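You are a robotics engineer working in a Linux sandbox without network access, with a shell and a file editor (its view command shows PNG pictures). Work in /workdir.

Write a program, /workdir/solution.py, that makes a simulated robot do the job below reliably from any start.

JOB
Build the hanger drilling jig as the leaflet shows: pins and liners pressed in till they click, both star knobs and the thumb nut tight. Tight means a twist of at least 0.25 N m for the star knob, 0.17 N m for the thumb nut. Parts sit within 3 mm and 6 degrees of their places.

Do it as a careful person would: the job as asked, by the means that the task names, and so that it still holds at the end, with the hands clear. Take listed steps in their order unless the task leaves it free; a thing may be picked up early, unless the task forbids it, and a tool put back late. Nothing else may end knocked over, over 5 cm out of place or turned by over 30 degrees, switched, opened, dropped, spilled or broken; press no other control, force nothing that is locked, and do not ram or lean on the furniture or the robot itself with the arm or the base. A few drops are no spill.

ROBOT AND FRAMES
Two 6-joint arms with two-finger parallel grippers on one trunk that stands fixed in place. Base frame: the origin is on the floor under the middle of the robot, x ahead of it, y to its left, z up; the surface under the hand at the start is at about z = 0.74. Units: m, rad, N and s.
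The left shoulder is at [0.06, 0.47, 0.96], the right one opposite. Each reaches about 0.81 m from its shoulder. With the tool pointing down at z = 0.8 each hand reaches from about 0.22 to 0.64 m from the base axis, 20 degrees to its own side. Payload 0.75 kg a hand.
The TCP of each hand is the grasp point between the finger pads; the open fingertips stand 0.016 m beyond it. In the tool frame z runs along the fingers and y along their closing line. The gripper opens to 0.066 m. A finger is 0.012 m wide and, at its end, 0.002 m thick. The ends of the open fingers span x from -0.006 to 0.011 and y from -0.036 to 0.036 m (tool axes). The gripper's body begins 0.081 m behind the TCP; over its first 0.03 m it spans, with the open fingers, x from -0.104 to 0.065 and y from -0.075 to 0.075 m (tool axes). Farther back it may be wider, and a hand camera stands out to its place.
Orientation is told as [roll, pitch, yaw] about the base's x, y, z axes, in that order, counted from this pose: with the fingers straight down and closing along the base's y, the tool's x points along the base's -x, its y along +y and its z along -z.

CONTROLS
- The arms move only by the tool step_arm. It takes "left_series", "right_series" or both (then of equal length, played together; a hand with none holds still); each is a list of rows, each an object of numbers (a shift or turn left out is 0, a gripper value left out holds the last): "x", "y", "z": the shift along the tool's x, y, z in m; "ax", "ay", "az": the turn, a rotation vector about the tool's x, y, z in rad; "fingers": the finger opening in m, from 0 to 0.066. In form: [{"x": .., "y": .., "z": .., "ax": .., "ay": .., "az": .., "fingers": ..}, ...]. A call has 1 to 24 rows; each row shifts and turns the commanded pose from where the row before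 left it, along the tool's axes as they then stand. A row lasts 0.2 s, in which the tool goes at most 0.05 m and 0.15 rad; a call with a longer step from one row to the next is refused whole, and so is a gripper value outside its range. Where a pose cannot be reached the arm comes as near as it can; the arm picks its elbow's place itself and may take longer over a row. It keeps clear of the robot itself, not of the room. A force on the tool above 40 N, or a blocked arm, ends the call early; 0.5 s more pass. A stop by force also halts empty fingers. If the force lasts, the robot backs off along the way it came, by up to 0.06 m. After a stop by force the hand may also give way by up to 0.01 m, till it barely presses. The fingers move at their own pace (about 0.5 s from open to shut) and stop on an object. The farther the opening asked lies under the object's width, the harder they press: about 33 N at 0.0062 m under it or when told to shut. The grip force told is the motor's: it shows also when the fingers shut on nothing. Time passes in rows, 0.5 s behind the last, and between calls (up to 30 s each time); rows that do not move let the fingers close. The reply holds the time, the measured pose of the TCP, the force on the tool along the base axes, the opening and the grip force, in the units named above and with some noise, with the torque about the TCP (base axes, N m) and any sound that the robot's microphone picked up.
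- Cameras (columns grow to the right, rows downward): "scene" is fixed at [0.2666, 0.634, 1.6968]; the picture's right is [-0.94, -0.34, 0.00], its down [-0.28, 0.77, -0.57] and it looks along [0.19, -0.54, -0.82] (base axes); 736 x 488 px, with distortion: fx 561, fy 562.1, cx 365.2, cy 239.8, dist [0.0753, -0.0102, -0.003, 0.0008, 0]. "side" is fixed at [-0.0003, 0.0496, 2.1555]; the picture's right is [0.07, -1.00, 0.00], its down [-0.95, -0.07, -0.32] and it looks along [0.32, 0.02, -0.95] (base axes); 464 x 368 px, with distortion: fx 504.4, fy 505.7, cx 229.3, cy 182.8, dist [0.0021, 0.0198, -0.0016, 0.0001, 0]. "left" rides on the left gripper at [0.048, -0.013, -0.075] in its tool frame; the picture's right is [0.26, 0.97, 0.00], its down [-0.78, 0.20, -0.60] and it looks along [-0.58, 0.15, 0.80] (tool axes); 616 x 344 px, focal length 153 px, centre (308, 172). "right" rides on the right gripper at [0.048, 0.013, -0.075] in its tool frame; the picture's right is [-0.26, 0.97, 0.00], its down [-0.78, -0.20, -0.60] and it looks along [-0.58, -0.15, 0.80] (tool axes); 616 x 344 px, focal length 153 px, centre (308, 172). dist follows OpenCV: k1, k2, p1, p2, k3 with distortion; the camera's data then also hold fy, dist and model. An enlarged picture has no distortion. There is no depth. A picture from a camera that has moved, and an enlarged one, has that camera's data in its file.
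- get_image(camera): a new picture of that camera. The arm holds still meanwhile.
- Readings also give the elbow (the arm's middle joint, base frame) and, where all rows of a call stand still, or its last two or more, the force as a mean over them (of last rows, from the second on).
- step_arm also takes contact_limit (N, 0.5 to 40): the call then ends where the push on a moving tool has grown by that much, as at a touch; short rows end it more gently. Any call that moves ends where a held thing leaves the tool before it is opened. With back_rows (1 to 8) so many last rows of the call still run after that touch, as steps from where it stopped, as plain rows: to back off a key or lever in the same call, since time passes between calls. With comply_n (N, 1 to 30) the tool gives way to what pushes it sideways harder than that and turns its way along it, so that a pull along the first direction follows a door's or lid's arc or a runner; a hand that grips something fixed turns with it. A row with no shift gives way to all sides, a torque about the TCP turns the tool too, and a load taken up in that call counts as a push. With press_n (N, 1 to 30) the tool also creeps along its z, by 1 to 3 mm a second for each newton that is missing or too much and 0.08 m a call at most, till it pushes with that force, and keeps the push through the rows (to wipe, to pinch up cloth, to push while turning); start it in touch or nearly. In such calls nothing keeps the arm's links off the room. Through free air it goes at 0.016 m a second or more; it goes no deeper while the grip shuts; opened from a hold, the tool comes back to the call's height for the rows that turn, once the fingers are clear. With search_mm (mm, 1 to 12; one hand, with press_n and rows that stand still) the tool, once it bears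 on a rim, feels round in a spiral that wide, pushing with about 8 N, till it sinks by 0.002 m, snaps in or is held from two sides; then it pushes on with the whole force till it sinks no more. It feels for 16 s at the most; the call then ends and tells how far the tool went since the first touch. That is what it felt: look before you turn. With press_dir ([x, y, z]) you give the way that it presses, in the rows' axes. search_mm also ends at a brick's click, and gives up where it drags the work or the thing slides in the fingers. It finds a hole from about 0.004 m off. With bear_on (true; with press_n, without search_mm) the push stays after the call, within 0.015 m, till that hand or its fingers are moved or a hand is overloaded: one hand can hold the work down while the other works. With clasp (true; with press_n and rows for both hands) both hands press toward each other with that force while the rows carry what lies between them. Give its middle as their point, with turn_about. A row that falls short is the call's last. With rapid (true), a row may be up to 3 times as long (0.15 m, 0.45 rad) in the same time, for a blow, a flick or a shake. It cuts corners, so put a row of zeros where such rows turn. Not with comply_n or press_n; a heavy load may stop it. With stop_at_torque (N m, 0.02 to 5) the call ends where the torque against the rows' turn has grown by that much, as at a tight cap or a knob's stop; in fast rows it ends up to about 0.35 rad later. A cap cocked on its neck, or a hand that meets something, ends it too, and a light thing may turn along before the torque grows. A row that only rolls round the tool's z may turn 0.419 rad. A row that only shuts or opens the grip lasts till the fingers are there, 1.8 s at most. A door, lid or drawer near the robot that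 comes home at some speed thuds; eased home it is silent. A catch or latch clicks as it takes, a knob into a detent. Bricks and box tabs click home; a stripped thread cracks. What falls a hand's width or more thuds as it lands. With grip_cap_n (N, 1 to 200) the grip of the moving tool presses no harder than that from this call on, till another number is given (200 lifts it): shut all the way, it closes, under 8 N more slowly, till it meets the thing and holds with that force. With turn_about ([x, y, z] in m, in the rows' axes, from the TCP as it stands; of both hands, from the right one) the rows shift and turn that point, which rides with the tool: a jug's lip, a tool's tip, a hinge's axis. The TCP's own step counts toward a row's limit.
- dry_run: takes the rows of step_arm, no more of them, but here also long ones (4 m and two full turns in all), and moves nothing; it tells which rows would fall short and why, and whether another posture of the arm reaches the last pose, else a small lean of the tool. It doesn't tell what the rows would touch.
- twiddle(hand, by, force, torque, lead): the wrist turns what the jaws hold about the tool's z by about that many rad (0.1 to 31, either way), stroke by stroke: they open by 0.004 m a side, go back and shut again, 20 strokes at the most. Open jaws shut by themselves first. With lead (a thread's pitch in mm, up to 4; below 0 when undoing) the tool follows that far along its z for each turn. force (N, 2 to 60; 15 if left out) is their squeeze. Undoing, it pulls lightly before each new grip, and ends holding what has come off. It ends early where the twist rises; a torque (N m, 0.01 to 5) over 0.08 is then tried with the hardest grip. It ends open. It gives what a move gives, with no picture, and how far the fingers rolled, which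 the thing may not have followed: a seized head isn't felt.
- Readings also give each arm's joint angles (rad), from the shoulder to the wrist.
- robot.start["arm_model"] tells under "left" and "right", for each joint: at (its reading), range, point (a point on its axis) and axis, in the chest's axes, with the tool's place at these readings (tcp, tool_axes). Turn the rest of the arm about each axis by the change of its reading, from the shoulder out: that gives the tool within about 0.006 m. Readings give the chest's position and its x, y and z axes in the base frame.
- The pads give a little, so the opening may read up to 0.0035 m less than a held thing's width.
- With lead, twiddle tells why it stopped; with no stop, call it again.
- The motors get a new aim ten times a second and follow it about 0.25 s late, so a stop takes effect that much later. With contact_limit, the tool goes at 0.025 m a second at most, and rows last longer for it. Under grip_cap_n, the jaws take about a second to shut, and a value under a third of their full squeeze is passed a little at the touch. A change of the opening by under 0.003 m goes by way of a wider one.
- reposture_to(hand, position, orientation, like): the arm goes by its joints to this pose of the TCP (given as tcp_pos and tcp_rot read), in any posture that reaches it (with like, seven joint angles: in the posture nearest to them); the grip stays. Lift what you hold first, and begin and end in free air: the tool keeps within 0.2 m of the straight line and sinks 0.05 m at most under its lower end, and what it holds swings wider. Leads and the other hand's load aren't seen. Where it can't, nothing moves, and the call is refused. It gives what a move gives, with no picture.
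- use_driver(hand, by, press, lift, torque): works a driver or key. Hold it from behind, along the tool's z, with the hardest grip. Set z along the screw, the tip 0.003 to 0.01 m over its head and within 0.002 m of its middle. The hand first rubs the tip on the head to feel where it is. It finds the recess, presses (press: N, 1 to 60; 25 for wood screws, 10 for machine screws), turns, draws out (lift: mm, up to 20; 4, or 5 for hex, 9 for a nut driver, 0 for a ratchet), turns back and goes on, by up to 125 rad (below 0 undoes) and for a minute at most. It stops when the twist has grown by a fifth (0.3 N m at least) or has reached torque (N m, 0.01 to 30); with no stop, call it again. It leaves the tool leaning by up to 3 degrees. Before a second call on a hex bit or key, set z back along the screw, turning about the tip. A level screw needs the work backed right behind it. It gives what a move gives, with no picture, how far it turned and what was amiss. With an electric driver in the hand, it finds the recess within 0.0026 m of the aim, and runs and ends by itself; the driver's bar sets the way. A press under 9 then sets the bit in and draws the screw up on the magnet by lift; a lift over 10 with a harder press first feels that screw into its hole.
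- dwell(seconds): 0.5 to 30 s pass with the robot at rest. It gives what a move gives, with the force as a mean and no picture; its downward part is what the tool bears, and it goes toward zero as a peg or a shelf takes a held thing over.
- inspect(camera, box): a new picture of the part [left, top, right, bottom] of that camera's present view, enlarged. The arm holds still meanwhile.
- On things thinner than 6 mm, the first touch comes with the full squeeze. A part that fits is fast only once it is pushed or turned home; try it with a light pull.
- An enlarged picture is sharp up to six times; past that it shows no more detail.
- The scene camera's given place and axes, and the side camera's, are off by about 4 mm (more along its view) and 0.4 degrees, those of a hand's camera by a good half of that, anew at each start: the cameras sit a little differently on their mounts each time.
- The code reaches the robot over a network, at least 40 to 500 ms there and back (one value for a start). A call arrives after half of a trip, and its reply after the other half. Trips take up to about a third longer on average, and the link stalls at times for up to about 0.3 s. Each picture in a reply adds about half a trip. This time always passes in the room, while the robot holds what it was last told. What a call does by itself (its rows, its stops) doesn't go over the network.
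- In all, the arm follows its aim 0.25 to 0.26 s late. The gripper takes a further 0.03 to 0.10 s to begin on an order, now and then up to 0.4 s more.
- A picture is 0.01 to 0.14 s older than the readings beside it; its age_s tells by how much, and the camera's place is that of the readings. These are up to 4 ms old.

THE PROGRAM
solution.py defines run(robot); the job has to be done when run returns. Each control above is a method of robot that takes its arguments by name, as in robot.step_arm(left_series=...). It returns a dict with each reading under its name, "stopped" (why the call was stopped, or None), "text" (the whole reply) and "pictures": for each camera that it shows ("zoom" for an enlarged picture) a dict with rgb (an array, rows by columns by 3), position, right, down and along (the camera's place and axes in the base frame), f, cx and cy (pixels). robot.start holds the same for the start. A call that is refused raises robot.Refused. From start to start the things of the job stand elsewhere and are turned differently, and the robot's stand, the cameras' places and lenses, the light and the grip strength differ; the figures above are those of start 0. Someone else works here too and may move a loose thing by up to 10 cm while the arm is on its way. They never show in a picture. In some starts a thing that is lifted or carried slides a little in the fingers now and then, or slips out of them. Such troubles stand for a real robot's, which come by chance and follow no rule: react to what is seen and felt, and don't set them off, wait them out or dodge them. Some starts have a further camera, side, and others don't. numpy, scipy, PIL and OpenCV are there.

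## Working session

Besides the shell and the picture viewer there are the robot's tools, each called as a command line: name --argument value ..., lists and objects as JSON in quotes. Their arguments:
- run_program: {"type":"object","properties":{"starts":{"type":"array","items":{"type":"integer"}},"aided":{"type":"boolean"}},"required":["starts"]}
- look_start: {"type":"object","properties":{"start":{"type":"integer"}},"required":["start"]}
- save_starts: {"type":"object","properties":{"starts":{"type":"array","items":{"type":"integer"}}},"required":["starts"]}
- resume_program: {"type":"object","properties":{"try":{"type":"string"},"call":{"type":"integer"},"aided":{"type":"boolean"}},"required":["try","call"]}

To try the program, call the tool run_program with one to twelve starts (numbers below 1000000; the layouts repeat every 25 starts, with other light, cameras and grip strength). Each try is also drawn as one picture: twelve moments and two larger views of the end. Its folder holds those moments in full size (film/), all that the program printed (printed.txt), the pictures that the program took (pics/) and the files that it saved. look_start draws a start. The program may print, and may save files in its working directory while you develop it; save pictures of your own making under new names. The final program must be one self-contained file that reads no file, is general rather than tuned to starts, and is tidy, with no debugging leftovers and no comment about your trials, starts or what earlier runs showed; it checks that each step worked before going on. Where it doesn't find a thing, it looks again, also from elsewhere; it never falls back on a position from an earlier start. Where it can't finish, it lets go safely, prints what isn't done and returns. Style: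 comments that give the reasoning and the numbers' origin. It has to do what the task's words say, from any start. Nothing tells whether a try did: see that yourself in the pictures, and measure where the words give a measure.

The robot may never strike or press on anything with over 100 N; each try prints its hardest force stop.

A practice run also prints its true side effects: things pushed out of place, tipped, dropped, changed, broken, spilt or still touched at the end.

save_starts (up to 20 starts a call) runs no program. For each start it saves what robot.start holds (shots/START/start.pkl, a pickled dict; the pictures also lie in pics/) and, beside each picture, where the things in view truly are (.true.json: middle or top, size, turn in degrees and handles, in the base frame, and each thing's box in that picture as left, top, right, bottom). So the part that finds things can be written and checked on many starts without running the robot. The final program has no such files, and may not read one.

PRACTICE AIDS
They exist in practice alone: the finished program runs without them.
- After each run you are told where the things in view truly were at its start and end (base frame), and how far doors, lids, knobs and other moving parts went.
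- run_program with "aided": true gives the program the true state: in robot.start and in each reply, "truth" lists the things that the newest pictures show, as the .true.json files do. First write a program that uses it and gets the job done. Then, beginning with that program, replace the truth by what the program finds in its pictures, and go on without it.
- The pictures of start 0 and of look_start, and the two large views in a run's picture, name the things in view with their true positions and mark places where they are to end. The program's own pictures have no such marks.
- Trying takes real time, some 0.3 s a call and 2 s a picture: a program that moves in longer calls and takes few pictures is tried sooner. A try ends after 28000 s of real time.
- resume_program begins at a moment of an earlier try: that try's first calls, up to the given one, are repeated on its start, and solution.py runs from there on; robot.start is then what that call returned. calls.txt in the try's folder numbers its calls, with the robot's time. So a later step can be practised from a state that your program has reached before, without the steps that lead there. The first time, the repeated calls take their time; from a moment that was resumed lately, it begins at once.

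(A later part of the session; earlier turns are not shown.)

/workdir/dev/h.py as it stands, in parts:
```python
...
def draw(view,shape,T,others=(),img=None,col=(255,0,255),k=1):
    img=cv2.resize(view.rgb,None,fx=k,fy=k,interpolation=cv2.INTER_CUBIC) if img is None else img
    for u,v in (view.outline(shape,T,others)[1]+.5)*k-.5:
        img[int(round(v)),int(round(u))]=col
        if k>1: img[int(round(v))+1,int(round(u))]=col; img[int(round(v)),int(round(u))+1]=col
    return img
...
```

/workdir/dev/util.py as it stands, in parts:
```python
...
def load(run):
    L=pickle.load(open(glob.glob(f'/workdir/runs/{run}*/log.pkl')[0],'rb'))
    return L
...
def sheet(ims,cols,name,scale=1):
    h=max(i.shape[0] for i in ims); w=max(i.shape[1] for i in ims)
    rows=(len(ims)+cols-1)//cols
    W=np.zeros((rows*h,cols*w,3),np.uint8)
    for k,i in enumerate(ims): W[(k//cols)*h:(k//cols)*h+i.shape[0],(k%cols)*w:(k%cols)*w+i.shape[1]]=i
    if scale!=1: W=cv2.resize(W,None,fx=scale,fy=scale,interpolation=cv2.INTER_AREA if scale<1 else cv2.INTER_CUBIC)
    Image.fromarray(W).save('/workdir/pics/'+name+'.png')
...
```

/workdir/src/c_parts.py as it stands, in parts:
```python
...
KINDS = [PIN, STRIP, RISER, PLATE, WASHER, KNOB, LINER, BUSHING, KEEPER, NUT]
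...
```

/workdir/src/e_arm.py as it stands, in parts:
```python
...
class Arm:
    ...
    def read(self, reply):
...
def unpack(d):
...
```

```bash
cd /workdir; cat src/f_room.py src/g_setup.py src/h_plan.py src/i_fit.py
```

```text
# ---------------------------------------------------------------- keeping clear of things

def loft(sections, step):
    """Points on a body whose cross sections are the rectangles (x0, x1, y0, y1, z), in mm."""
    points = []
    for a, b in zip(sections, sections[1:]):
        for x0, x1, y0, y1, z in np.linspace(a, b, int(abs(a[4] - b[4]) / step) + 2):
            face = grid(np.linspace(x0, x1, int((x1 - x0) / step) + 2), np.linspace(y0, y1, int((y1 - y0) / step) + 2), [z])
            rim = np.ones(face.shape[:3], bool)
            rim[1:-1, 1:-1] = z == sections[0][4]
            points.append(face[rim])
    return np.unique(np.vstack(points), axis=0) * MM


# The hand in the tool's frame, from the task's figures and from pictures: one fingertip, the rest
# of that finger, then the rail, the camera, the bracket opposite it and the wrist.
TIP = loft([(0, 10.5, 0, 2, 15.5), (-6, 13, 1.5, 8, 0), (-12, 18, 3, 14, -16)], 6)
FINGER = loft([(-14, 20, 3, 16, -22), (-27, 29, 6, 28, -52), (-27, 29, 6, 28, -70)], 14)
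BODY = np.vstack([loft([(-25, 31, -76, 76, -78), (-25, 31, -76, 76, -110)], 17),
                  loft([(40, 58, -26, 26, -76), (40, 67, -26, 26, -90), (40, 60, -26, 26, -115)], 19),
                  loft([(-104, -98, -25, 25, -96), (-117, -50, -25, 25, -123)], 19),
                  loft([(-35, 35, -45, 45, -125), (-35, 35, -45, 45, -235)], 40)])


def pair(points, opening):
    return np.vstack([(points + [0, opening / 2, 0]) * [1, side, 1] for side in BOTH])


class Relief:
    """How high things stand over the table, in cells of 2 mm."""
    CORNER, CELL, SIZE = np.array([0.1, -0.75]), 2 * MM, (425, 750)

    def __init__(self, heights=None):
        self.heights = np.full(self.SIZE, TABLE, np.float32) if heights is None else heights.copy()
        self.widened = {}

    @classmethod
    def cells(cls, points):
        index = ((points[..., :2] - cls.CORNER) / cls.CELL).astype(int)
        return index[..., 0].clip(0, cls.SIZE[0] - 1), index[..., 1].clip(0, cls.SIZE[1] - 1)

    def add(self, points):
        np.maximum.at(self.heights, self.cells(points), points[:, 2])

    def headroom(self, points, berth):
        """The least height of the points over anything within berth (mm) of them."""
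        if berth not in self.widened:
            disc = cv2.getStructuringElement(cv2.MORPH_ELLIPSE, (berth // 2 * 2 + 1,) * 2)
            self.widened[berth] = cv2.dilate(self.heights, disc)
        return (points[..., 2] - self.widened[berth][self.cells(points)]).min(-1)


def bulk(arm, opening=None):
    """Points on the hand and on what it holds, in the tool's frame."""
    points = [pair(np.vstack([TIP, FINGER]), opening or arm.opening)[::2], BODY]
    if arm.part:
        points.append(apply(arm.held, arm.part.kind.skin[::len(arm.part.kind.skin) // 300 + 1]))
    return np.vstack(points)


def clear_over(T, points, relief, least):
    """T, raised by least or more, till the points are over all things near them."""
    return shift(z=np.clip(8 * MM - relief.headroom(apply(T, points), 16), least, 95 * MM)) @ T


def travel(arm, q, relief):
    """Goes to q by the joints, with a stop or two at which the shoulder is raised if things are in the way.

    The way is kept low, so that a part that slips out does not fall far.
    """
    start, share = arm.q, np.linspace(0, 1, 41)
    T = arm.hand_at(start + share[:, None] * (q - start))
    room, height = relief.headroom(apply(T, bulk(arm)), 16), T[:, 2, 3]
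    wanted = np.minimum(room[0] + 0.2 * share, room[-1] + 0.2 * (1 - share)).clip(None, 25 * MM) - 5 * MM
    # reposture_to takes another way, or none, if the tool would sink 0.05 m under its lower end.
    lift = np.maximum(wanted - room, height[[0, -1]].min() - 0.035 - height).clip(0, 0.15)
    lift = lift / norm(T[:, :2, 3] - shoulder(arm.side)[:2, 3], axis=1)
    stops, raised = (), 0
    if lift.any():
        ways = [(s,) for s in share[4:-1:4]] + [(a, b) for a in (0.02, 0.1, 0.25) for b in (0.75, 0.9, 0.98)]
        needs = [(lift[1:-1] / np.interp(share[1:-1], [0, *w, 1], [0] + [1] * len(w) + [0])).max() for w in ways]
        raised, stops = min(zip(needs, ways), key=lambda way: way[0] + 0.04 * len(way[1]))
    note('travel', arm=arm.name, start=start, q=q, stops=stops, raised=raised, room=room)  #DBG
    for stop in [start + s * (q - start) - [0, raised, 0, 0, 0, 0] for s in stops] + [q]:
        arm.swing(stop, high=True)
        if arm.stopped:
            raise Mishap(f'the {arm.name} arm was stopped on its way')


# ---------------------------------------------------------------- finding the base and calibrating on it

class Stuck(Exception):
    """The job cannot go on."""


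def within_reach(arm, T, span=0.575):
    """T, drawn in towards the shoulder if the wrist would be farther off than span."""
    wrist = T[:3, 3] - HAND * T[:3, 2] - shoulder(arm.side)[:3, 3]
    inward = max(0, 1 - np.sqrt(max(span ** 2 - wrist[2] ** 2, 0)) / norm(wrist[:2]))
    return shift(*-inward * wrist[:2]) @ T


def bearing(arm, point):
    x, y, _ = point - shoulder(arm.side)[:3, 3]
    return np.arctan2(y, x)


def parked(arm):
    """Out to the side and back, off the table and out of the cameras' way."""
    return backward(arm.side, shift(0.22, 0.55 * arm.side, 1.04) @ leaning(0.45 * arm.side, 0))


def find_base(robot):
    size = np.array(robot.start['pictures']['scene']['rgb'].shape[1::-1])
    whole = enlarge(robot, 'scene', size, np.array([0 * size, size]))
    guesses = [shift(0.5, 0, TABLE) @ turn(Z, yaw * DEG) for yaw in (0, -5, 5)]
    fit = locate([whole], BASE.shape, guesses, spread(20, 20, 2, 0.3, 0.3, 3), 0.35, 5 * MM)
    say('base', mmdeg(gap(fit.T, np.eye(4))), fit.score)  #DBG
    return shift(*fit.T[:2, 3], TABLE) @ turn(Z, gap(fit.T, np.eye(4))[5])


# Each sight of the base: the yaw off the arm's bearing and the lean (degrees), and the distance (m).
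# They differ widely so that every joint's error shows; the first ones keep well clear of everything.
SIGHTS = [(0, 25, 0.24), (0, 40, 0.34), (45, 35, 0.22), (70, 10, 0.17), (0, 0, 0.17), (-70, 10, 0.17),
          (-45, 35, 0.2), (0, 45, 0.17)]


def calibrate(arm, base, relief):
    middle = apply(base, np.array([0, 0, 0.02]))
    guesses = [nudge(base, spread(0, 0, z, 0, 0, yaw)) for z in range(-40, 41, 20) for yaw in range(-8, 9, 4)]
    views = []
    for yaw, lean, distance in SIGHTS:
        T = pose(middle) @ leaning(bearing(arm, middle) + yaw * DEG, lean * DEG) @ shift(z=-distance)
        travel(arm, arm.joints(within_reach(arm, T)), relief)
        view = arm.look(middle, 0.14)
        rough = len(arm.sightings) < 3
        fit = locate([view], BASE.shape, guesses if rough else [base], spread(30, 30, 30, 6, 6, 6),
                     0.08 if rough else 0.02, 5 * MM, most=6 if rough else 3)
        say('sight', arm.name, mmdeg(gap(fit.T, base)), '%.2f' % fit.score, fit.count)  #DBG
        if fit.score > 0.5:
            arm.calibrate(view, base, Fit([view], BASE.shape, fit.T, spread(30, 30, 30, 6, 6, 6), reaches=(4,)))
        views.append(view)
    for view in views:
        view.T = arm.hand_at(view.q) @ arm.mount
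    say('errors', arm.errors * 1e3, 'misfit', '%.2f' % arm.misfit.std())  #DBG
    return views


# ---------------------------------------------------------------- choosing grasps

SLACK = 10 * MM  # how much wider than a part the jaws open round it
HOVER = 45 * MM
STROKE = 72 * DEG  # a fifth of a turn brings the star knob's next lobe to the pad


@functools.cache
def grasps(kind):
    """The tool's poses in the part's frame, with the width held and what each costs."""
    found = []
    for rank, (height, width, frames) in enumerate(kind.grips):
        hand = np.vstack([pair(np.vstack([TIP, FINGER]), (width + 5) * MM), BODY])
        for frame in frames:
            G = shift(z=height * MM) @ frame @ turn(Y, np.arange(-180, 180, 5) * DEG) @ DOWN @ shift(*-PAD)
            found += [(T, width * MM, rank) for T in G[kind.shape.depth(apply(G, hand)).max(1) < -0.5 * MM]]
    return tuple(map(np.array, zip(*found)))


def beyond(value, soft, hard):
    """A cost that begins at soft, grows to 4 at hard and is endless past it."""
    share = np.maximum((value - soft) / (hard - soft), 0)
    return np.where(share > 1, np.inf, 4 * share ** 2)


def posture_cost(arm, tools):
    """Keeps off the ends of the reach and of the joints, the robot's own body and the wrist's dead point."""
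    q = arm.joints(tools)
    bend = q[..., 2] + min(arm.errors[2], 0) - STRAIGHT
    return (beyond(bend, 0.65, 0.25) + beyond(q[..., 2], 2.3, 2.62) + beyond(np.abs(q[..., 4]), 0.45, 0.15)
            + beyond(q[..., 4], 0, -0.6) + 2 * (q[..., 4] < 0) + beyond(q[..., 4], 1.8, 2.1) + beyond(q[..., 1], 0.95, 1.15)
            + beyond(np.abs(q[..., 5]), 1.7, 2.85))


def hand_cost(arm, tools, widths, relief, rise, turning=0):
    """What it costs to have the open hand at each pose, to come down by rise and to turn about the part."""
    lean = np.arccos(-tools[:, 2, 2].clip(-1, 1))
    cost = (lean / (30 * DEG)) ** 2 + (tools[:, 2, 1] / 0.07) ** 2
    cost += np.maximum(posture_cost(arm, tools), posture_cost(arm, shift(z=rise) @ tools) - 1)
    for angle in (0, turning / 2, turning) if turning else (0,):
        ok = np.flatnonzero(np.isfinite(cost))
        T = tools[ok]
        if angle:
            pads = apply(T, PAD[None])[:, 0]
            T = turn(Z, -angle) @ T
            T[:, :3, 3] += pads - apply(T, PAD[None])[:, 0]
            cost[ok] += posture_cost(arm, T) / 2
        T = T.astype(np.float32)
        sideways = (T[:, None, :3, 1] * (widths[ok, None, None] + SLACK) / 2).astype(np.float32)
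        for points, berths, margin in ((TIP, (2, 6, 10), 0.7 * MM), (FINGER, (8, 14), 3 * MM), (BODY, (12, 20), 4 * MM)):
            if points is BODY:
                at = apply(T, np.float32(points))
            else:
                at = np.hstack([apply(T, np.float32(points * [1, s, 1])) + s * sideways for s in BOTH])
            for berth, price in zip(berths, (np.inf, 2, 0.7)):
                cost[ok[relief.headroom(at, berth) < margin]] += price
    return cost


def grasp_costs(arms, kind, poses, relief, rise=HOVER, turning=0):
    """For each pose of the part, arm and grasp: the least cost, and the tool's pose that has it."""
    G, widths, ranks = grasps(kind)
    costs, tools = np.full((len(poses), len(arms), len(G)), np.inf), np.zeros((len(poses), len(arms), len(G), 4, 4))
    ways = kind.twins[:, None] @ G
    # The jaws must be about level, and the fingers must point down by 15 degrees or more.
    up = np.einsum('pi,tgij->ptgj', poses[:, 2, :3], ways[..., :3, :3])
    p, t, g = np.nonzero((np.abs(up[..., 1]) < 0.14) & (up[..., 2] < -0.25))
    T = poses[p] @ ways[t, g]
    for a, arm in enumerate(arms):
        cost = hand_cost(arm, T, widths[g], relief, rise, turning) + ranks[g] * 0.7
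        order = np.argsort(-cost)
        costs[p[order], a, g[order]], tools[p[order], a, g[order]] = cost[order], T[order]
    return costs, tools


def free_poses(kind, rests, relief, spots):
    """Poses in which the part could be laid down on the table at these spots."""
    poses = []
    for k in rests:
        yaws = [0] if k == 0 and not kind.ways else np.arange(0, 360 / (kind.ways if k == 0 else 1), 15)
        poses += [shift(*spot) @ turn(Z, yaw * DEG) @ kind.rests[k] for spot in spots for yaw in yaws]
    poses = np.array(poses)
    outline = apply(poses, kind.shape.points[::len(kind.shape.points) // 150 + 1])
    outline[..., 2] = TABLE
    return poses[relief.headroom(outline, 12) > -MM]


class Move:
    """One carry: this arm takes the part at the tool's pose, and brings it to the target."""

    def __init__(self, cost, arm, tool, width, target, last):
        self.cost, self.arm, self.tool, self.width, self.target, self.last = cost, arm, tool, width, target, last


def plan(arms, part, goal, depth, relief, spots, handicap=(0, 0)):
    """The first move of the cheapest way to bring the part to the goal, or None.

    If no single grasp serves both ends, the part is laid down on the way, up to three times: to
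    hand it to the other arm, to turn it round or to stand it up.
    """
    kind = part.kind
    first, tools = grasp_costs(arms, kind, part.T[None], relief)
    first = first + np.array(handicap)[:, None]
    last = 2 * grasp_costs(arms, kind, goal[None], relief, depth + 8 * MM, STROKE * (kind in SCREWED))[0]
    total, targets = first + last, goal[None]
    if total.min() > 22 and np.isfinite(first.min() + last.min()):
        upright = np.abs(part.T[2, 2]) > 0.9 and any(twin[2, 2] * part.T[2, 2] > 0 for twin in kind.twins)
        stops = free_poses(kind, [0] if upright else range(len(kind.rests)), relief, spots)
        # Every further carry takes time and may go wrong: it counts 12.
        between = grasp_costs(arms, kind, stops, relief)[0] + 6
        rest = np.full(len(stops), np.inf)
        for _ in range(3):
            onward = np.minimum(last[0], (between + rest[:, None, None]).min(0, initial=np.inf))
            rest = (between + onward).min((1, 2))
        total, targets = np.vstack([total, first + between + rest[:, None, None]]), np.vstack([targets, stops])
    k, a, g = np.unravel_index(total.argmin(), total.shape)
    if np.isfinite(total[k, a, g]):
        return Move(total[k, a, g], arms[a], tools[0, a, g], grasps(kind)[1][g], targets[k], k == 0)


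# ---------------------------------------------------------------- putting the held part in

def enter(arm, goal, depth):
    """Pecks at the hole or the stud till the part goes on; tells whether it did.

    The arm is too soft to slide a part along a rim, so it lifts between tries. Each miss makes it
    less likely that the hole is where the part then stood.
    """
    offsets = level_shifts(2.5 * MM, 0.25 * MM)
    belief = np.exp(-(offsets ** 2).sum(1) / (2 * MM ** 2))
    for _ in range(4):
        guess = shift(*offsets[belief.argmax()]) @ goal
        arm.glide(arm.tool(guess, depth + 3 * MM), 6 * MM)
        arm.settle(arm.tool(guess, depth + 3 * MM), 1.2 * MM, 2)
        arm.glide(arm.tool(guess, depth - 5.5 * MM), 2 * MM)
        show(arm, goal, 'peck %s' % (offsets[belief.argmax()][:2] / MM))  #DBG
        off = arm.off(goal)
        if off[2] < depth - 3.2 * MM:
            return True
        belief *= 1 - 0.8 * np.exp(-((offsets - off[:3])[:, :2] ** 2).sum(1) / (2 * (0.8 * MM) ** 2))
    return False


def jiggle(arm, goal, strength):
    """Bears down lightly while pushing and twisting the part to and fro: once in its pocket, it stays."""
    aims = []
    for a in np.linspace(0, 2 * np.pi, 17)[1:]:
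        q = arm.joints(arm.tool(nudge(goal, spread(0, 0, 0, 0, 0, 1.5 * strength * np.sin(3 * a)))), arm.q)
        aims.append(arm.aim(q, 0 * q, (3 * strength * np.sin(2 * a), 1.5 * strength * np.sin(a), -4)))
    arm.play(arm.rows(aims))
    show(arm, goal, 'jiggled')  #DBG


def press(arm, goal):
    """Pushes harder and harder till the click. Pins and liners need about 12 N; the robot stops at 40 N."""
    q = arm.joints(arm.tool(goal), arm.q)
    heading = q - arm.joints(arm.tool(goal, 10 * MM), q)
    for force in (10, 16, 22):
        if not clicked(arm):
            arm.play(arm.rows([arm.aim(q, heading, (0, 0, -force))] * 2))
            show(arm, goal, 'F%d' % force)  #DBG
    return clicked(arm)


def clicked(arm):
    return 'snap' in arm.heard or 'click' in arm.heard


def drive_home(arm, goal, strength):
    """Brings a part that has entered down to its seat; tells whether it feels seated."""
    kind = arm.part.kind
    arm.glide(arm.tool(goal, -1.5 * MM), 5 * MM, contact_limit=12)
    show(arm, goal, 'down')  #DBG
    if kind in PRESSED:
        return arm.off(goal)[2] < 7 * MM and press(arm, goal)
    # The pockets of the risers and the keeper are 2.6 mm deep: too little to tell by the readings.
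    if kind in (RISER, KEEPER) and arm.off(goal)[2] < 6 * MM or kind is STRIP and arm.off(goal)[2] > MM:
        jiggle(arm, goal, strength)
    if arm.off(goal)[2] > 2 * MM:
        jiggle(arm, goal, 1.4 * strength)
    return arm.off(goal)[2] < 3.5 * MM


def about(T, point, angle):
    """T turned about the upright through the point; an array of angles gives an array of poses."""
    return pose(point) @ turn(Z, angle) @ pose(-point) @ T


def turning_room(arm, tool, point, width, relief):
    """How far the open hand can turn back and forth about the upright through the point."""
    angles = np.arange(-8, 9) * STROKE / 4
    fine = hand_cost(arm, about(tool, point, angles), np.full(17, width), relief, 0) < 14
    return [STROKE / 4 * np.argmin(np.r_[side, False]) for side in (fine[9:], fine[7::-1])]


def start_thread(arm, goal, depth, pitch, room):
    """Sets the part on its stud and turns it; a light pull tells whether the thread has taken it."""
    arm.glide(arm.tool(goal, depth + 3 * MM), 6 * MM)
    arm.settle(arm.tool(goal, depth + 3 * MM), 0.8 * MM, 4)
    arm.glide(arm.tool(goal, depth - 2 * MM), 2 * MM)
    show(arm, goal, 'set')  #DBG
    angles = -np.linspace(0, room, int(room / 0.12) + 2)[1:]
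    arm.play(arm.rows(arm.aims(about(arm.tool(goal, depth), goal[:3, 3], angles), arm.q, (0, 0, -2))))
    show(arm, goal, 'turned')  #DBG
    low = arm.hand
    arm.glide(shift(z=6 * MM) @ low, 2 * MM)
    show(arm, goal, 'pulled')  #DBG
    return arm.hand[2, 3] - low[2, 3] < 2.5 * MM


def run_down(arm, goal, depth, pitch, tight, back, forth, width):
    """Screws the part down stroke by stroke; tells whether it ended tight.

    The base is too far off for the fingers to stand upright over the studs, so the whole hand
    swings round the stud, leaning. The grip is the clutch: it is kept so light that it slips at
    about twice the twist asked for, well before the thread is harmed.
    """
    point, turned = goal[:3, 3], forth
    tool = arm.tool(goal)
    tool = shift(*(point - apply(tool, PAD))[:2]) @ tool
    arm.part, span = None, min(back + forth, 2.5 * STROKE) // (STROKE / 2 - 1e-6) * STROKE / 2
    angles = -forth + np.linspace(0, span, int(span / 0.33) + 2)
    stalls = 0
    for _ in range(int(2 * depth / pitch * 2 * np.pi / span)):
        poses = about(shift(z=max(depth - pitch * turned / (2 * np.pi), 0)) @ tool, point, angles)
        cap = [12, 12, 16, 20, 26, 200][stalls]  #DBG
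        rows = [{'fingers': min(width + 2 * SLACK, FULL_OPENING)}] + arm.rows(arm.aims(poses[1:], arm.q), rapid=True) + [{'fingers': 0.0}]
        rows += arm.rows(arm.aims(poses[-2::-1], arm.joints(poses[-1], arm.q)), rapid=True)
        arm.play(rows, rapid=True, grip_cap_n=cap)
        turned += span
        say('    stroke', round(turned / 2 / np.pi, 2), mmdeg(gap(arm.hand, poses[0])), 'F', arm.force, 'M', arm.torque * 10, 'w %.1f' % (arm.opening / MM), cap, arm.reply[arm.name + '_grip_force'])  #DBG
        if _ % 4 == 0 or stalls: truly(arm, KNOB if width > .03 else NUT, goal, 1)  #DBG
        stalls = stalls + 1 if arm.torque[2] > 0.3 or stalls > 1 else 0
        if stalls == (6 if goal[1, 3] > 0.1 or width < .03 else 2):
            return True
    return False
```

```bash
cd /workdir; cat src/k_job.py; cat dev/common.py dev/x6.py dev/fake.py dev/build.py dev/h.py dev/util.py
```

```text
# ---------------------------------------------------------------- the job

class Job:
    def __init__(self, robot):
        self.robot = robot
        self.arms = [Arm(robot, name) for name in ('left', 'right')]
        self.parts, self.fixed, self.out = [], Relief(), None
        self.dice = np.random.default_rng(0)

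    def set_up(self):
        for arm in self.arms:
            arm.swing(parked(arm))
        self.base = Part(BASE, find_base(self.robot))
        self.fixed.add(self.base.skin)
        for arm in self.arms:
            self.use(arm)
            calibrate(arm, self.base.T, self.fixed)

    # -- what stands where

    def relief(self, *but):
        relief = Relief(self.fixed.heights)
        for part in self.parts:
            if part not in but and not part.lost:
                relief.add(part.skin)
        return relief

    def around(self, point, *but):
        """The shapes that may block the sight of something at the point."""
        return [(p.kind.shape, p.T) for p in [self.base, *self.parts]
                if p not in but and not p.lost and norm(p.middle - point) < p.kind.radius + 0.12]

    def loose(self, kind=None):
        return [p for p in self.parts if not p.place and kind in (None, p.kind)]

    def holder(self, place):
        return next(p for p in [self.base, *self.parts] if p.kind is place.holder)

    def goal(self, place):
        return self.holder(place).T @ place.T

    def sight_goal(self, view, place, part, T):
        """Where the place is by this picture, which shows the part at T."""
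        holder = self.holder(place)
        others = self.around(T[:3, 3], holder, part) + [(part.kind.shape, T)]
        fit = Fit([view], holder.kind.shape, holder.T, spread(0.7, 0.7, 0.7, 0.15, 0.15, 0.25), others, (8, 4))
        say('  holder', mmdeg(gap(fit.T @ place.T, holder.T @ place.T)), '%.2f' % fit.score, fit.count)  #DBG
        note('holder', kind=holder.kind.name, view=pack(view), T=fit.T)  #DBG
        return (fit.T if fit.score > 0.5 else holder.T) @ place.T

    # -- carrying

    def use(self, arm):
        """Only one arm is over the table at a time."""
        if self.out not in (None, arm):
            travel(self.out, parked(self.out), self.relief())
        self.out = arm

    def pick(self, part, move):
        arm, kind = move.arm, part.kind
        self.use(arm)
        opening = min(move.width + SLACK, FULL_OPENING)
        travel(arm, arm.joints(clear_over(move.tool, bulk(arm), self.relief(), 35 * MM)), self.relief())
        view = arm.look(part.middle, kind.radius + 15 * MM)
        fit = locate([view], kind.shape, [part.T], spread(5, 5, 1, 0.5, 0.5, 5), 12 * MM, 2 * MM, self.around(part.middle, part))
        say('pick', kind.name, arm.name, 'lean', round(np.arcsin(-move.tool[2, 0]) / DEG), 'q', arm.q, 'seen', mmdeg(gap(fit.T, part.T)), '%.2f' % fit.score)  #DBG
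        note('pick', kind=kind.name, view=pack(view), T=fit.T, was=part.T)  #DBG
        tool, part.T = fit.T @ inv(part.T) @ move.tool, fit.T
        arm.glide(shift(z=1.5 * MM) @ tool, opening=opening)
        arm.settle(tool, 1.5 * MM)
        arm.grip(0, grip_cap_n=200)
        say('  gripped', round(arm.opening / MM, 1), arm.reply[arm.name + '_grip_force'], 'off', mmdeg(gap(arm.hand, tool)))  #DBG
        # The pads give up to 3.5 mm.
        if not -4.5 * MM < arm.opening - move.width < 3 * MM:
            part.lost = True
            raise Mishap(f'the fingers missed the {kind.name}')
        # The fingers centre the part between them; along them it stays where it was.
        x, _, z = (inv(arm.hand) @ tool)[:3, 3]
        arm.part, arm.held = part, shift(x, 0, z) @ inv(tool) @ part.T
        arm.glide(clear_over(arm.hand, bulk(arm), self.relief(part), 30 * MM), 15 * MM)
        return arm

    def look_at_held(self, arm):
        """Finds out how the part sits in the fingers by now."""
        kind = arm.part.kind
        view = arm.look(apply(arm.hand @ arm.held, kind.middle), max(kind.radius, 40 * MM))
        hand = arm.hand_at(view.q)
        fit = locate([view], kind.shape, [hand @ arm.held], spread(2, 2, 1, 1.5, 2, 5), 5 * MM, MM, axes=hand[:3, [0, 2, 1]])
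        say('  held', mmdeg(gap(inv(hand) @ fit.T, arm.held)), '%.2f' % fit.score, fit.count, 'opening', round(arm.opening / MM, 1))  #DBG
        note('held', kind=kind.name, view=pack(view), T=fit.T, was=hand @ arm.held)  #DBG
        arm.held = inv(hand) @ fit.T
        return view

    def bring(self, arm, target, height, turning=0):
        """Carries the part over the target, turned the way that suits the arm best, and looks at it there."""
        kind, relief = arm.part.kind, self.relief(arm.part)
        twins = kind.twins if kind.ways else np.vstack([turn(Z, a * DEG) @ kind.twins for a in (0, 5, 10)])
        cost = hand_cost(arm, target @ twins @ inv(arm.held), np.full(len(twins), arm.opening), relief, height, turning)
        say('  place cost %.1f' % cost.min())  #DBG
        twin = twins[cost.argmin()]
        travel(arm, arm.joints(arm.tool(target @ twin, height)), relief)
        return twin, self.look_at_held(arm)

    def let_go(self, arm, part):
        """Takes the push off, opens the fingers and rises clear."""
        arm.part, opening = None, min(arm.opening + 1.5 * MM + SLACK, FULL_OPENING)
        above = clear_over(arm.hand, bulk(arm, opening), self.relief(), 35 * MM)
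        arm.play(arm.rows([arm.aim(arm.q, 0 * arm.q)] * 2) + [{'fingers': float(opening)}] + arm.rows(arm.line(above, 15 * MM)))

    def lay_down(self, arm, target):
        part = arm.part
        target = target @ self.bring(arm, target, 10 * MM)[0]
        arm.glide(arm.tool(target, -MM), 5 * MM)
        show(arm, target, 'laid')  #DBG
        part.T = shift(*arm.off(target)[:2]) @ target
        self.let_go(arm, part)

    # -- installing

    def install(self, arm, place):
        part, kind = arm.part, place.kind
        twin, view = self.bring(arm, self.goal(place), place.depth + 8 * MM, STROKE * (kind in SCREWED))
        for attempt in range(3):
            goal = self.sight_goal(view, place, part, arm.hand_at(view.q) @ arm.held) @ twin
            arm.heard = ''
            if kind in SCREWED:
                pitch, tight = SCREWED[kind]
                back, forth = turning_room(arm, arm.tool(goal), goal[:3, 3], kind.grips[0][1] * MM + SLACK, self.relief(part))
                say('  room', round(back / DEG), round(forth / DEG))  #DBG
                done = start_thread(arm, goal, place.depth, pitch, forth) and run_down(arm, goal, place.depth, pitch, tight, back, forth, kind.grips[0][1] * MM)
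            else:
                done = enter(arm, goal, place.depth) and drive_home(arm, goal, 1 + attempt / 4)
            if done:
                break
            arm.glide(shift(z=goal[2, 3] + place.depth + 8 * MM - (arm.hand @ arm.held)[2, 3]) @ arm.hand, 8 * MM)
            view = self.look_at_held(arm)
        else:
            raise Stuck(f'the {kind.name} would not go in')
        part.T = self.goal(place)
        self.let_go(arm, part)
        self.check(arm, part, place, goal)

    def check(self, arm, part, place, goal):
        kind = part.kind
        view = arm.look(part.middle, max(kind.radius + 10 * MM, 50 * MM))
        T = self.sight_goal(view, place, part, part.T)
        fit = locate([view], kind.shape, [T @ turn(Z, a * DEG) for a in (range(0, 72, 12) if kind is KNOB else [0])],
                     spread(0.5, 0.5, 3, 0.7, 0.7, 5 if kind is KNOB else 1), 0, MM, self.around(part.middle, part), most=6)
        say('  CHECK', mmdeg(gap(fit.T, T)), '%.2f' % fit.score, fit.count)  #DBG
        note('check', kind=kind.name, view=pack(view), T=fit.T, was=T)  #DBG
        truly(arm, kind, goal)  #DBG
        part.place = place
        if kind is PLATE:
            part.T = fit.T

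    # -- the order of work

    def plan(self, part, place):
        handicap = [2 * (arm is not self.out) for arm in self.arms]
        return plan(self.arms, part, self.goal(place), place.depth, self.relief(part), self.spots, handicap)

    def match(self, places):
        """The part and the place to deal with next: of two, the left one goes to the left."""
        parts = sorted(self.loose(places[0].kind), key=lambda p: p.middle[1])
        return parts[-1], places[-1]

    def work_on(self, places):
        part, place = self.match(places)
        move = self.plan(part, place)
        say('move', part.kind.name, move.arm.name, 'cost %.1f' % move.cost, move.last, move.target[:3, 3] * 1e3)  #DBG
        arm = self.pick(part, move)
        if move.last:
            self.install(arm, place)
        else:
            self.lay_down(arm, move.target)

    def build(self):
        for step in STEPS:
            while places := [place for place in step if all(p.place is not place for p in self.parts)]:
                self.work_on(places)
def aided_parts(job):
    things = {(t['name'], tuple(t['centre'])): t for t in job.robot.start['truth']}
    off = sum(a.errors[6:9] for a in job.arms) / 2 * [1, 1, 0]
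    job.parts = [Part(NAMES[t['name']], shift(*off) @ true_pose(t)) for t in things.values()]
    job.fixed.add(apply(shift(y=-.23) @ job.base.T, RACK.skin))
    job.fixed.heights[int((job.base.T[0, 3] + .2 - .1) / .002):] = 1.0
    job.spots = grid(np.arange(.31, .45, .045), np.arange(-.15, .16, .05), [TABLE]).reshape(-1, 3)
def truly(arm, kind, goal, fresh=False):
    if fresh: arm.robot.get_image(camera=arm.name)
    th = [t for t in arm.robot.last.get('truth', []) if NAMES.get(t['name']) is kind]
    if th:
        t = min(th, key=lambda t: norm(np.array(t['centre']) - goal[:3, 3])); say('   truth', t['centre'], t['yaw'], t['tilt'])
class Spy:
    def __init__(self, robot): self.robot, self.start, self.Refused, self.last = robot, robot.start, robot.Refused, {}
    def __getattr__(self, name):
        def call(**kw):
            r = getattr(self.robot, name)(**kw)
            if r.get('truth'): self.last = r
            return r
        return call
def run(robot):
    job = Job(Spy(robot))
    try:
        job.set_up(); aided_parts(job); job.build()
    finally:
        dump()
NAMES = {'stop pin': PIN, 'thick washer': WASHER, 'brass liner': LINER, 'drill bushing': BUSHING, 'thumb nut': NUT,
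         'star knob': KNOB, 'keeper bar': KEEPER, 'riser block': RISER, 'backing strip': STRIP, 'guide plate': PLATE}
def true_pose(t, yaw=None):
    k = NAMES[t['name']]
    yaw = t['yaw'] + 90 * (k.ways == 2) - 90 * (k.ways == 5) if yaw is None else yaw
    return pose(t['centre']) @ turn(Z, yaw * DEG) @ turn(Y, t['tilt'] * DEG) @ shift(*-k.middle)
import sys,glob,re
def text(extra=(),debug=True,upto='z'):
    s=''.join(open(f).read() for f in sorted(glob.glob('/workdir/src/[a-y]_*.py')) if f.split('/')[-1][0]<=upto)
    s+=''.join('\n'+open(f).read() for f in extra)
    if not debug:
        s=re.sub(r'(?ms)^[ ]*#DBG\{\n.*?^[ ]*#DBG\}\n','',s)
        s=''.join(l for l in s.splitlines(True) if '#DBG' not in l)
    return s
if __name__=='__main__':
    a=sys.argv[1:]
    s=text([x for x in a if x!='final'],'final' not in a)
    compile(s,'solution.py','exec'); open('/workdir/solution.py','w').write(s); print(len(s.splitlines()),'lines')
import sys; sys.path.insert(0,'/workdir/dev')
from util import truth,start,load,pic,sheet,ortho
import build,glob,os,json
exec(compile(build.text(),'SRC','exec'))
np.set_printoptions(precision=2,suppress=True,linewidth=200)
def draw(view,shape,T,others=(),img=None,col=(255,0,255),k=1):
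    img=cv2.resize(view.rgb,None,fx=k,fy=k,interpolation=cv2.INTER_CUBIC) if img is None else img
    for u,v in (view.outline(shape,T,others)[1]+.5)*k-.5:
        img[int(round(v)),int(round(u))]=col
        if k>1: img[int(round(v))+1,int(round(u))]=col; img[int(round(v)),int(round(u))+1]=col
    return img
def mmdeg(g): return np.r_[g[:3]/MM,g[3:]/DEG]
import json,glob,pickle,numpy as np,cv2
from PIL import Image
def truth(i):
    seen={}
    for f in glob.glob(f'/workdir/shots/{i}/pics/*.true.json'):
        for t in json.load(open(f))['things']:
            seen[(t['name'],tuple(t['centre']))]=t
    return list(seen.values())
def start(i): return pickle.load(open(f'/workdir/shots/{i}/start.pkl','rb'))
def project(p,X):
    R=np.array([p['right'],p['down'],p['along']]); c=(np.asarray(X)-np.array(p['position']))@R.T
    x=c[...,0]/c[...,2]; y=c[...,1]/c[...,2]
    if 'dist' in p:
        k1,k2,p1,p2,k3=p['dist']; r2=x*x+y*y; g=1+k1*r2+k2*r2*r2+k3*r2**3
        x,y=x*g+2*p1*x*y+p2*(r2+2*x*x), y*g+p1*(r2+2*y*y)+2*p2*x*y
    return np.stack([p['f']*x+p['cx'],p.get('fy',p['f'])*y+p['cy']],-1)
def ortho(p,z=0.75,x0=0.15,x1=0.85,y0=-0.55,y1=0.55,res=0.002):
    xs=np.arange(x1,x0,-res); ys=np.arange(y1,y0,-res)
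    X=np.stack(np.broadcast_arrays(xs[:,None],ys[None,:],z),-1)
    uv=project(p,X).astype(np.float32)
    return cv2.remap(p['rgb'],uv[...,0],uv[...,1],cv2.INTER_LINEAR)
def load(run):
    L=pickle.load(open(glob.glob(f'/workdir/runs/{run}*/log.pkl')[0],'rb'))
    return L
def pic(e): return list(e['pictures'].values())[0]
def sheet(ims,cols,name,scale=1):
    h=max(i.shape[0] for i in ims); w=max(i.shape[1] for i in ims)
    rows=(len(ims)+cols-1)//cols
    W=np.zeros((rows*h,cols*w,3),np.uint8)
    for k,i in enumerate(ims): W[(k//cols)*h:(k//cols)*h+i.shape[0],(k%cols)*w:(k%cols)*w+i.shape[1]]=i
    if scale!=1: W=cv2.resize(W,None,fx=scale,fy=scale,interpolation=cv2.INTER_AREA if scale<1 else cv2.INTER_CUBIC)
    Image.fromarray(W).save('/workdir/pics/'+name+'.png')
def ray(p,uv):
    return np.array(p['along'])+np.array(p['right'])*(uv[0]-p['cx'])/p['f']+np.array(p['down'])*(uv[1]-p['cy'])/p['f']
def back(p,uv,z):
    d=ray(p,uv); o=np.array(p['position']); return o+d*(z-o[2])/d[2]
def tri(p1,u1,p2,u2):
    A=np.zeros((3,3)); b=np.zeros(3)
    for p,u in((p1,u1),(p2,u2)):
        d=ray(p,u); d/=np.linalg.norm(d); M=np.eye(3)-np.outer(d,d); A+=M; b+=M@np.array(p['position'])
    return np.linalg.solve(A,b)
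```

```bash
cd /workdir; ls runs/020_start2 runs/020_start2/pics | head -70; cat > /tmp/a.py <<'E'
exec(open('/workdir/dev/h.py').read())
L=load('020')
ims=[]
for e in L:
    if e['tag'] in('held','pick'):
        v=unpack(e['view']); k=[k for k in KINDS if k.name==e['kind']][0]
        ims.append(v.rgb); ims.append(draw(v,k.shape,e['T']))
print([i.shape for i in ims])
sheet(ims,2,'a')
E
python3 /tmp/a.py
```

```text
runs/020_start2:
calls.txt
film
film.png
log.pkl
pics
printed.txt
solution.py

runs/020_start2/pics:
000_left.json
000_left.png
000_right.json
000_right.png
000_scene.json
000_scene.png
000_side.json
000_side.png
003_zoom.json
003_zoom.png
006_zoom.json
006_zoom.png
008_zoom.json
008_zoom.png
011_zoom.json
011_zoom.png
013_zoom.json
013_zoom.png
016_zoom.json
016_zoom.png
018_zoom.json
018_zoom.png
020_zoom.json
020_zoom.png
023_zoom.json
023_zoom.png
027_zoom.json
027_zoom.png
029_zoom.json
029_zoom.png
032_zoom.json
032_zoom.png
034_zoom.json
034_zoom.png
037_zoom.json
037_zoom.png
039_zoom.json
039_zoom.png
041_zoom.json
041_zoom.png
044_zoom.json
044_zoom.png
048_zoom.json
048_zoom.png
055_zoom.json
055_zoom.png
068_zoom.json
068_zoom.png
087_zoom.json
087_zoom.png
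[(344, 616, 3), (344, 616, 3), (344, 616, 3), (344, 616, 3), (344, 616, 3), (344, 616, 3), (344, 616, 3), (344, 616, 3)]
```

View /workdir/pics/a.png

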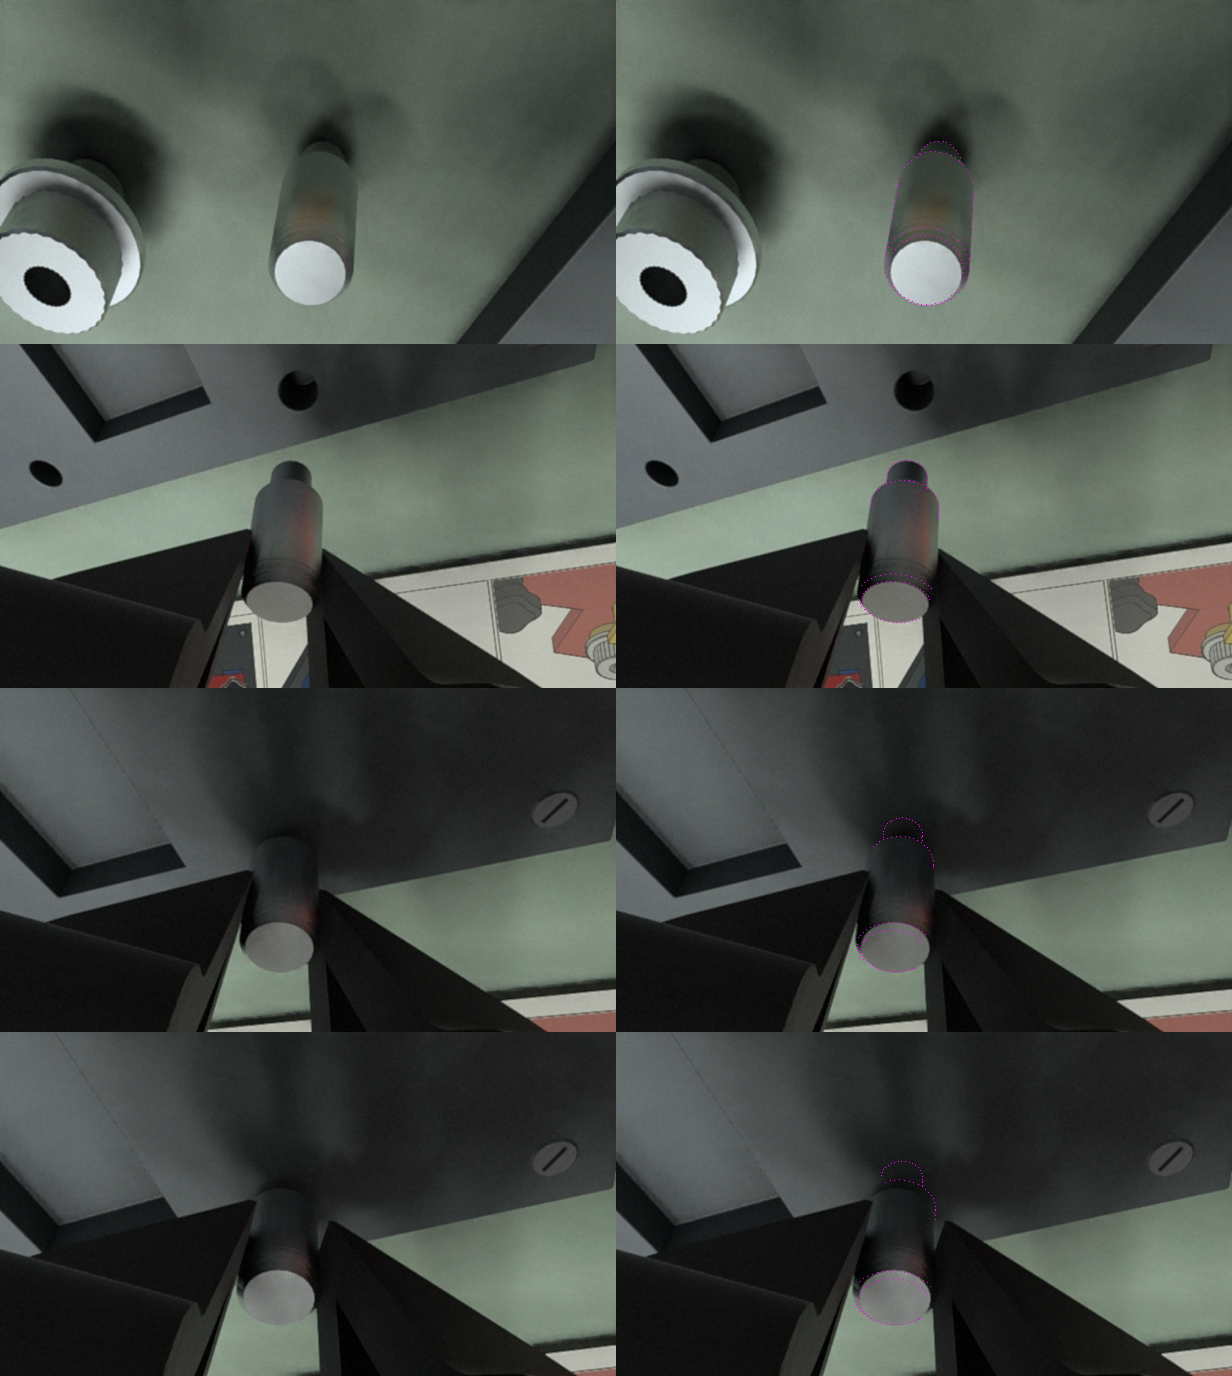

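```bash
cd /workdir; grep -n -i -B3 -A14 "snap" runs/018_start2/printed.txt | head -120; grep -n -i -B8 -A4 "snap" runs/016_start2/printed.txt | head -60
```

```text
27- 109.8    truth [0.59, 0.117, 0.779] 145.0 1
28- 111.2     enter [ 0.4 -1.   6.6  0.1  0.1 -0. ] F [-12.1   8.6   6.8] M [1.  0.4 0.3] w 14.6
29- 112.2     down [ 1.6 -2.   4.1 -0.4 -0.3 -0. ] F [-9.6  5.6  8.8] M [ 1.4  0.7 -0.2] w 14.6
30: 113.3    >> None ['heard: snap']
31- 113.3     F10 [ 0.6 -1.3 -1.5 -0.2  0.   0.2] F [ 3.1 -2.4 13. ] M [-2.7 -1.6  0.3] w 14.6
32- 114.1     eased [ 0.2 -0.8 -1.1 -0.2  0.2  0.3] F [-11.9   9.4  -1. ] M [-1.8 -1.4 -0.3] w 14.6
33- 116.8   END jig [ 0.   0.1 -0.1 -0.1 -0.1 -0.2] 0.75 part [ 0.1 -0.3 -0.7  0.4 -0.2  0. ] 0.46 157
34- 116.8    truth [0.59, 0.115, 0.766] 145.0 2
35- 116.8 SAVED p1
36- 116.8 move backing strip left cost 8.8 True [526.7  58.8 746. ]
37- 119.9 pick backing strip left lean -10 q [0.8 0.5 1.9 0.1 1.  0.3] seen [-0.3  0.1 -0.4  0.   0.1 -0.4] 0.97
38- 124.1   gripped 38.7 33.3 off [ 0.3 -0.1 -0.3  0.1 -0.  -0.3]
39- 125.5   place cost 3.3
40- 130.3   held [-0.4  0.1  0.  -0.5 -0.   0. ] 0.96 142 opening 38.7
41- 130.3   jig [-0.1  0.   0.1 -0.2 -0.1 -0.1] 0.61 666
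42- 131.6   lined up [-0.2 -0.3 14.3  0.1  0.2 -0.1]
43- 131.6    truth [0.521, 0.07, 0.767] -90.0 1
44- 133.2     enter [ 0.5 -0.2  7.5  0.1 -0.   0.1] F [-3.5  4.7  4.7] M [-0.3 -0.9  0.6] w 38.7
29-  74.7     11 [ 0.  -0.2  9.9  0.1  0.   0.1] F [ 1.3 -1.1  3.7] M [0.8 1.4 0. ] w 14.6
30-  75.5     8 [ 0.  -0.5  8.2 -0.  -0.1  0.1] F [-1.1  0.6  5.5] M [0.7 1.3 0.6] w 14.6
31-  76.3     5 [ 0.3 -0.4  7.1 -0.  -0.1  0.1] F [-1.9  0.2  7.1] M [1.3 2.5 0.6] w 14.6
32-  77.1     2 [ 0.2 -0.3  4.9 -0.  -0.1  0.1] F [-2.4  1.2  7.2] M [1.8 3.1 0.3] w 14.6
33-  77.9     -1 [ 0.6 -0.5  4.3 -0.1 -0.2  0. ] F [-3.3  1.3  9.6] M [1.4 3.1 0.5] w 14.6
34-  78.7     -4 [ 1.9 -1.5  3.7 -0.3 -0.5  0.1] F [-1.2  1.  10.9] M [ 2.   4.  -0.3] w 14.6
35-  78.7   held [ 1.   0.1 -2.  -1.  -0.3  0.4] 0.45 116 opening 14.6
36-  80.1     F4 [ 0.4 -0.7  3.8 -0.5 -0.4  0. ] F [-7.7  5.2 14.3] M [-0.6 -1.1  0.9] w 14.6
37:  81.3    >> None ['heard: snap']
38-  81.3     F8 [-1.4  0.3 -0.8 -0.2  0.2  0.1] F [ 4.9 -3.  18.7] M [-0.1 -0.7  0.8] w 14.6
39-  82.5     F12 [-1.8  0.5 -1.8 -0.1  0.3  0.1] F [ 7.4 -4.2 26.7] M [ 5.4 11.2  0. ] w 14.6
40-  83.8     F16 [-1.8  0.4 -2.1 -0.1  0.3  0.1] F [14.2 -9.1 32.8] M [ 6.8 17.9 -1.2] w 14.6
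41-  85.1     F20 [-2.   0.2 -2.4 -0.1  0.3  0.1] F [ 2.4 -0.7 39.2] M [ 9.2 20.5 -1.1] w 14.6
```

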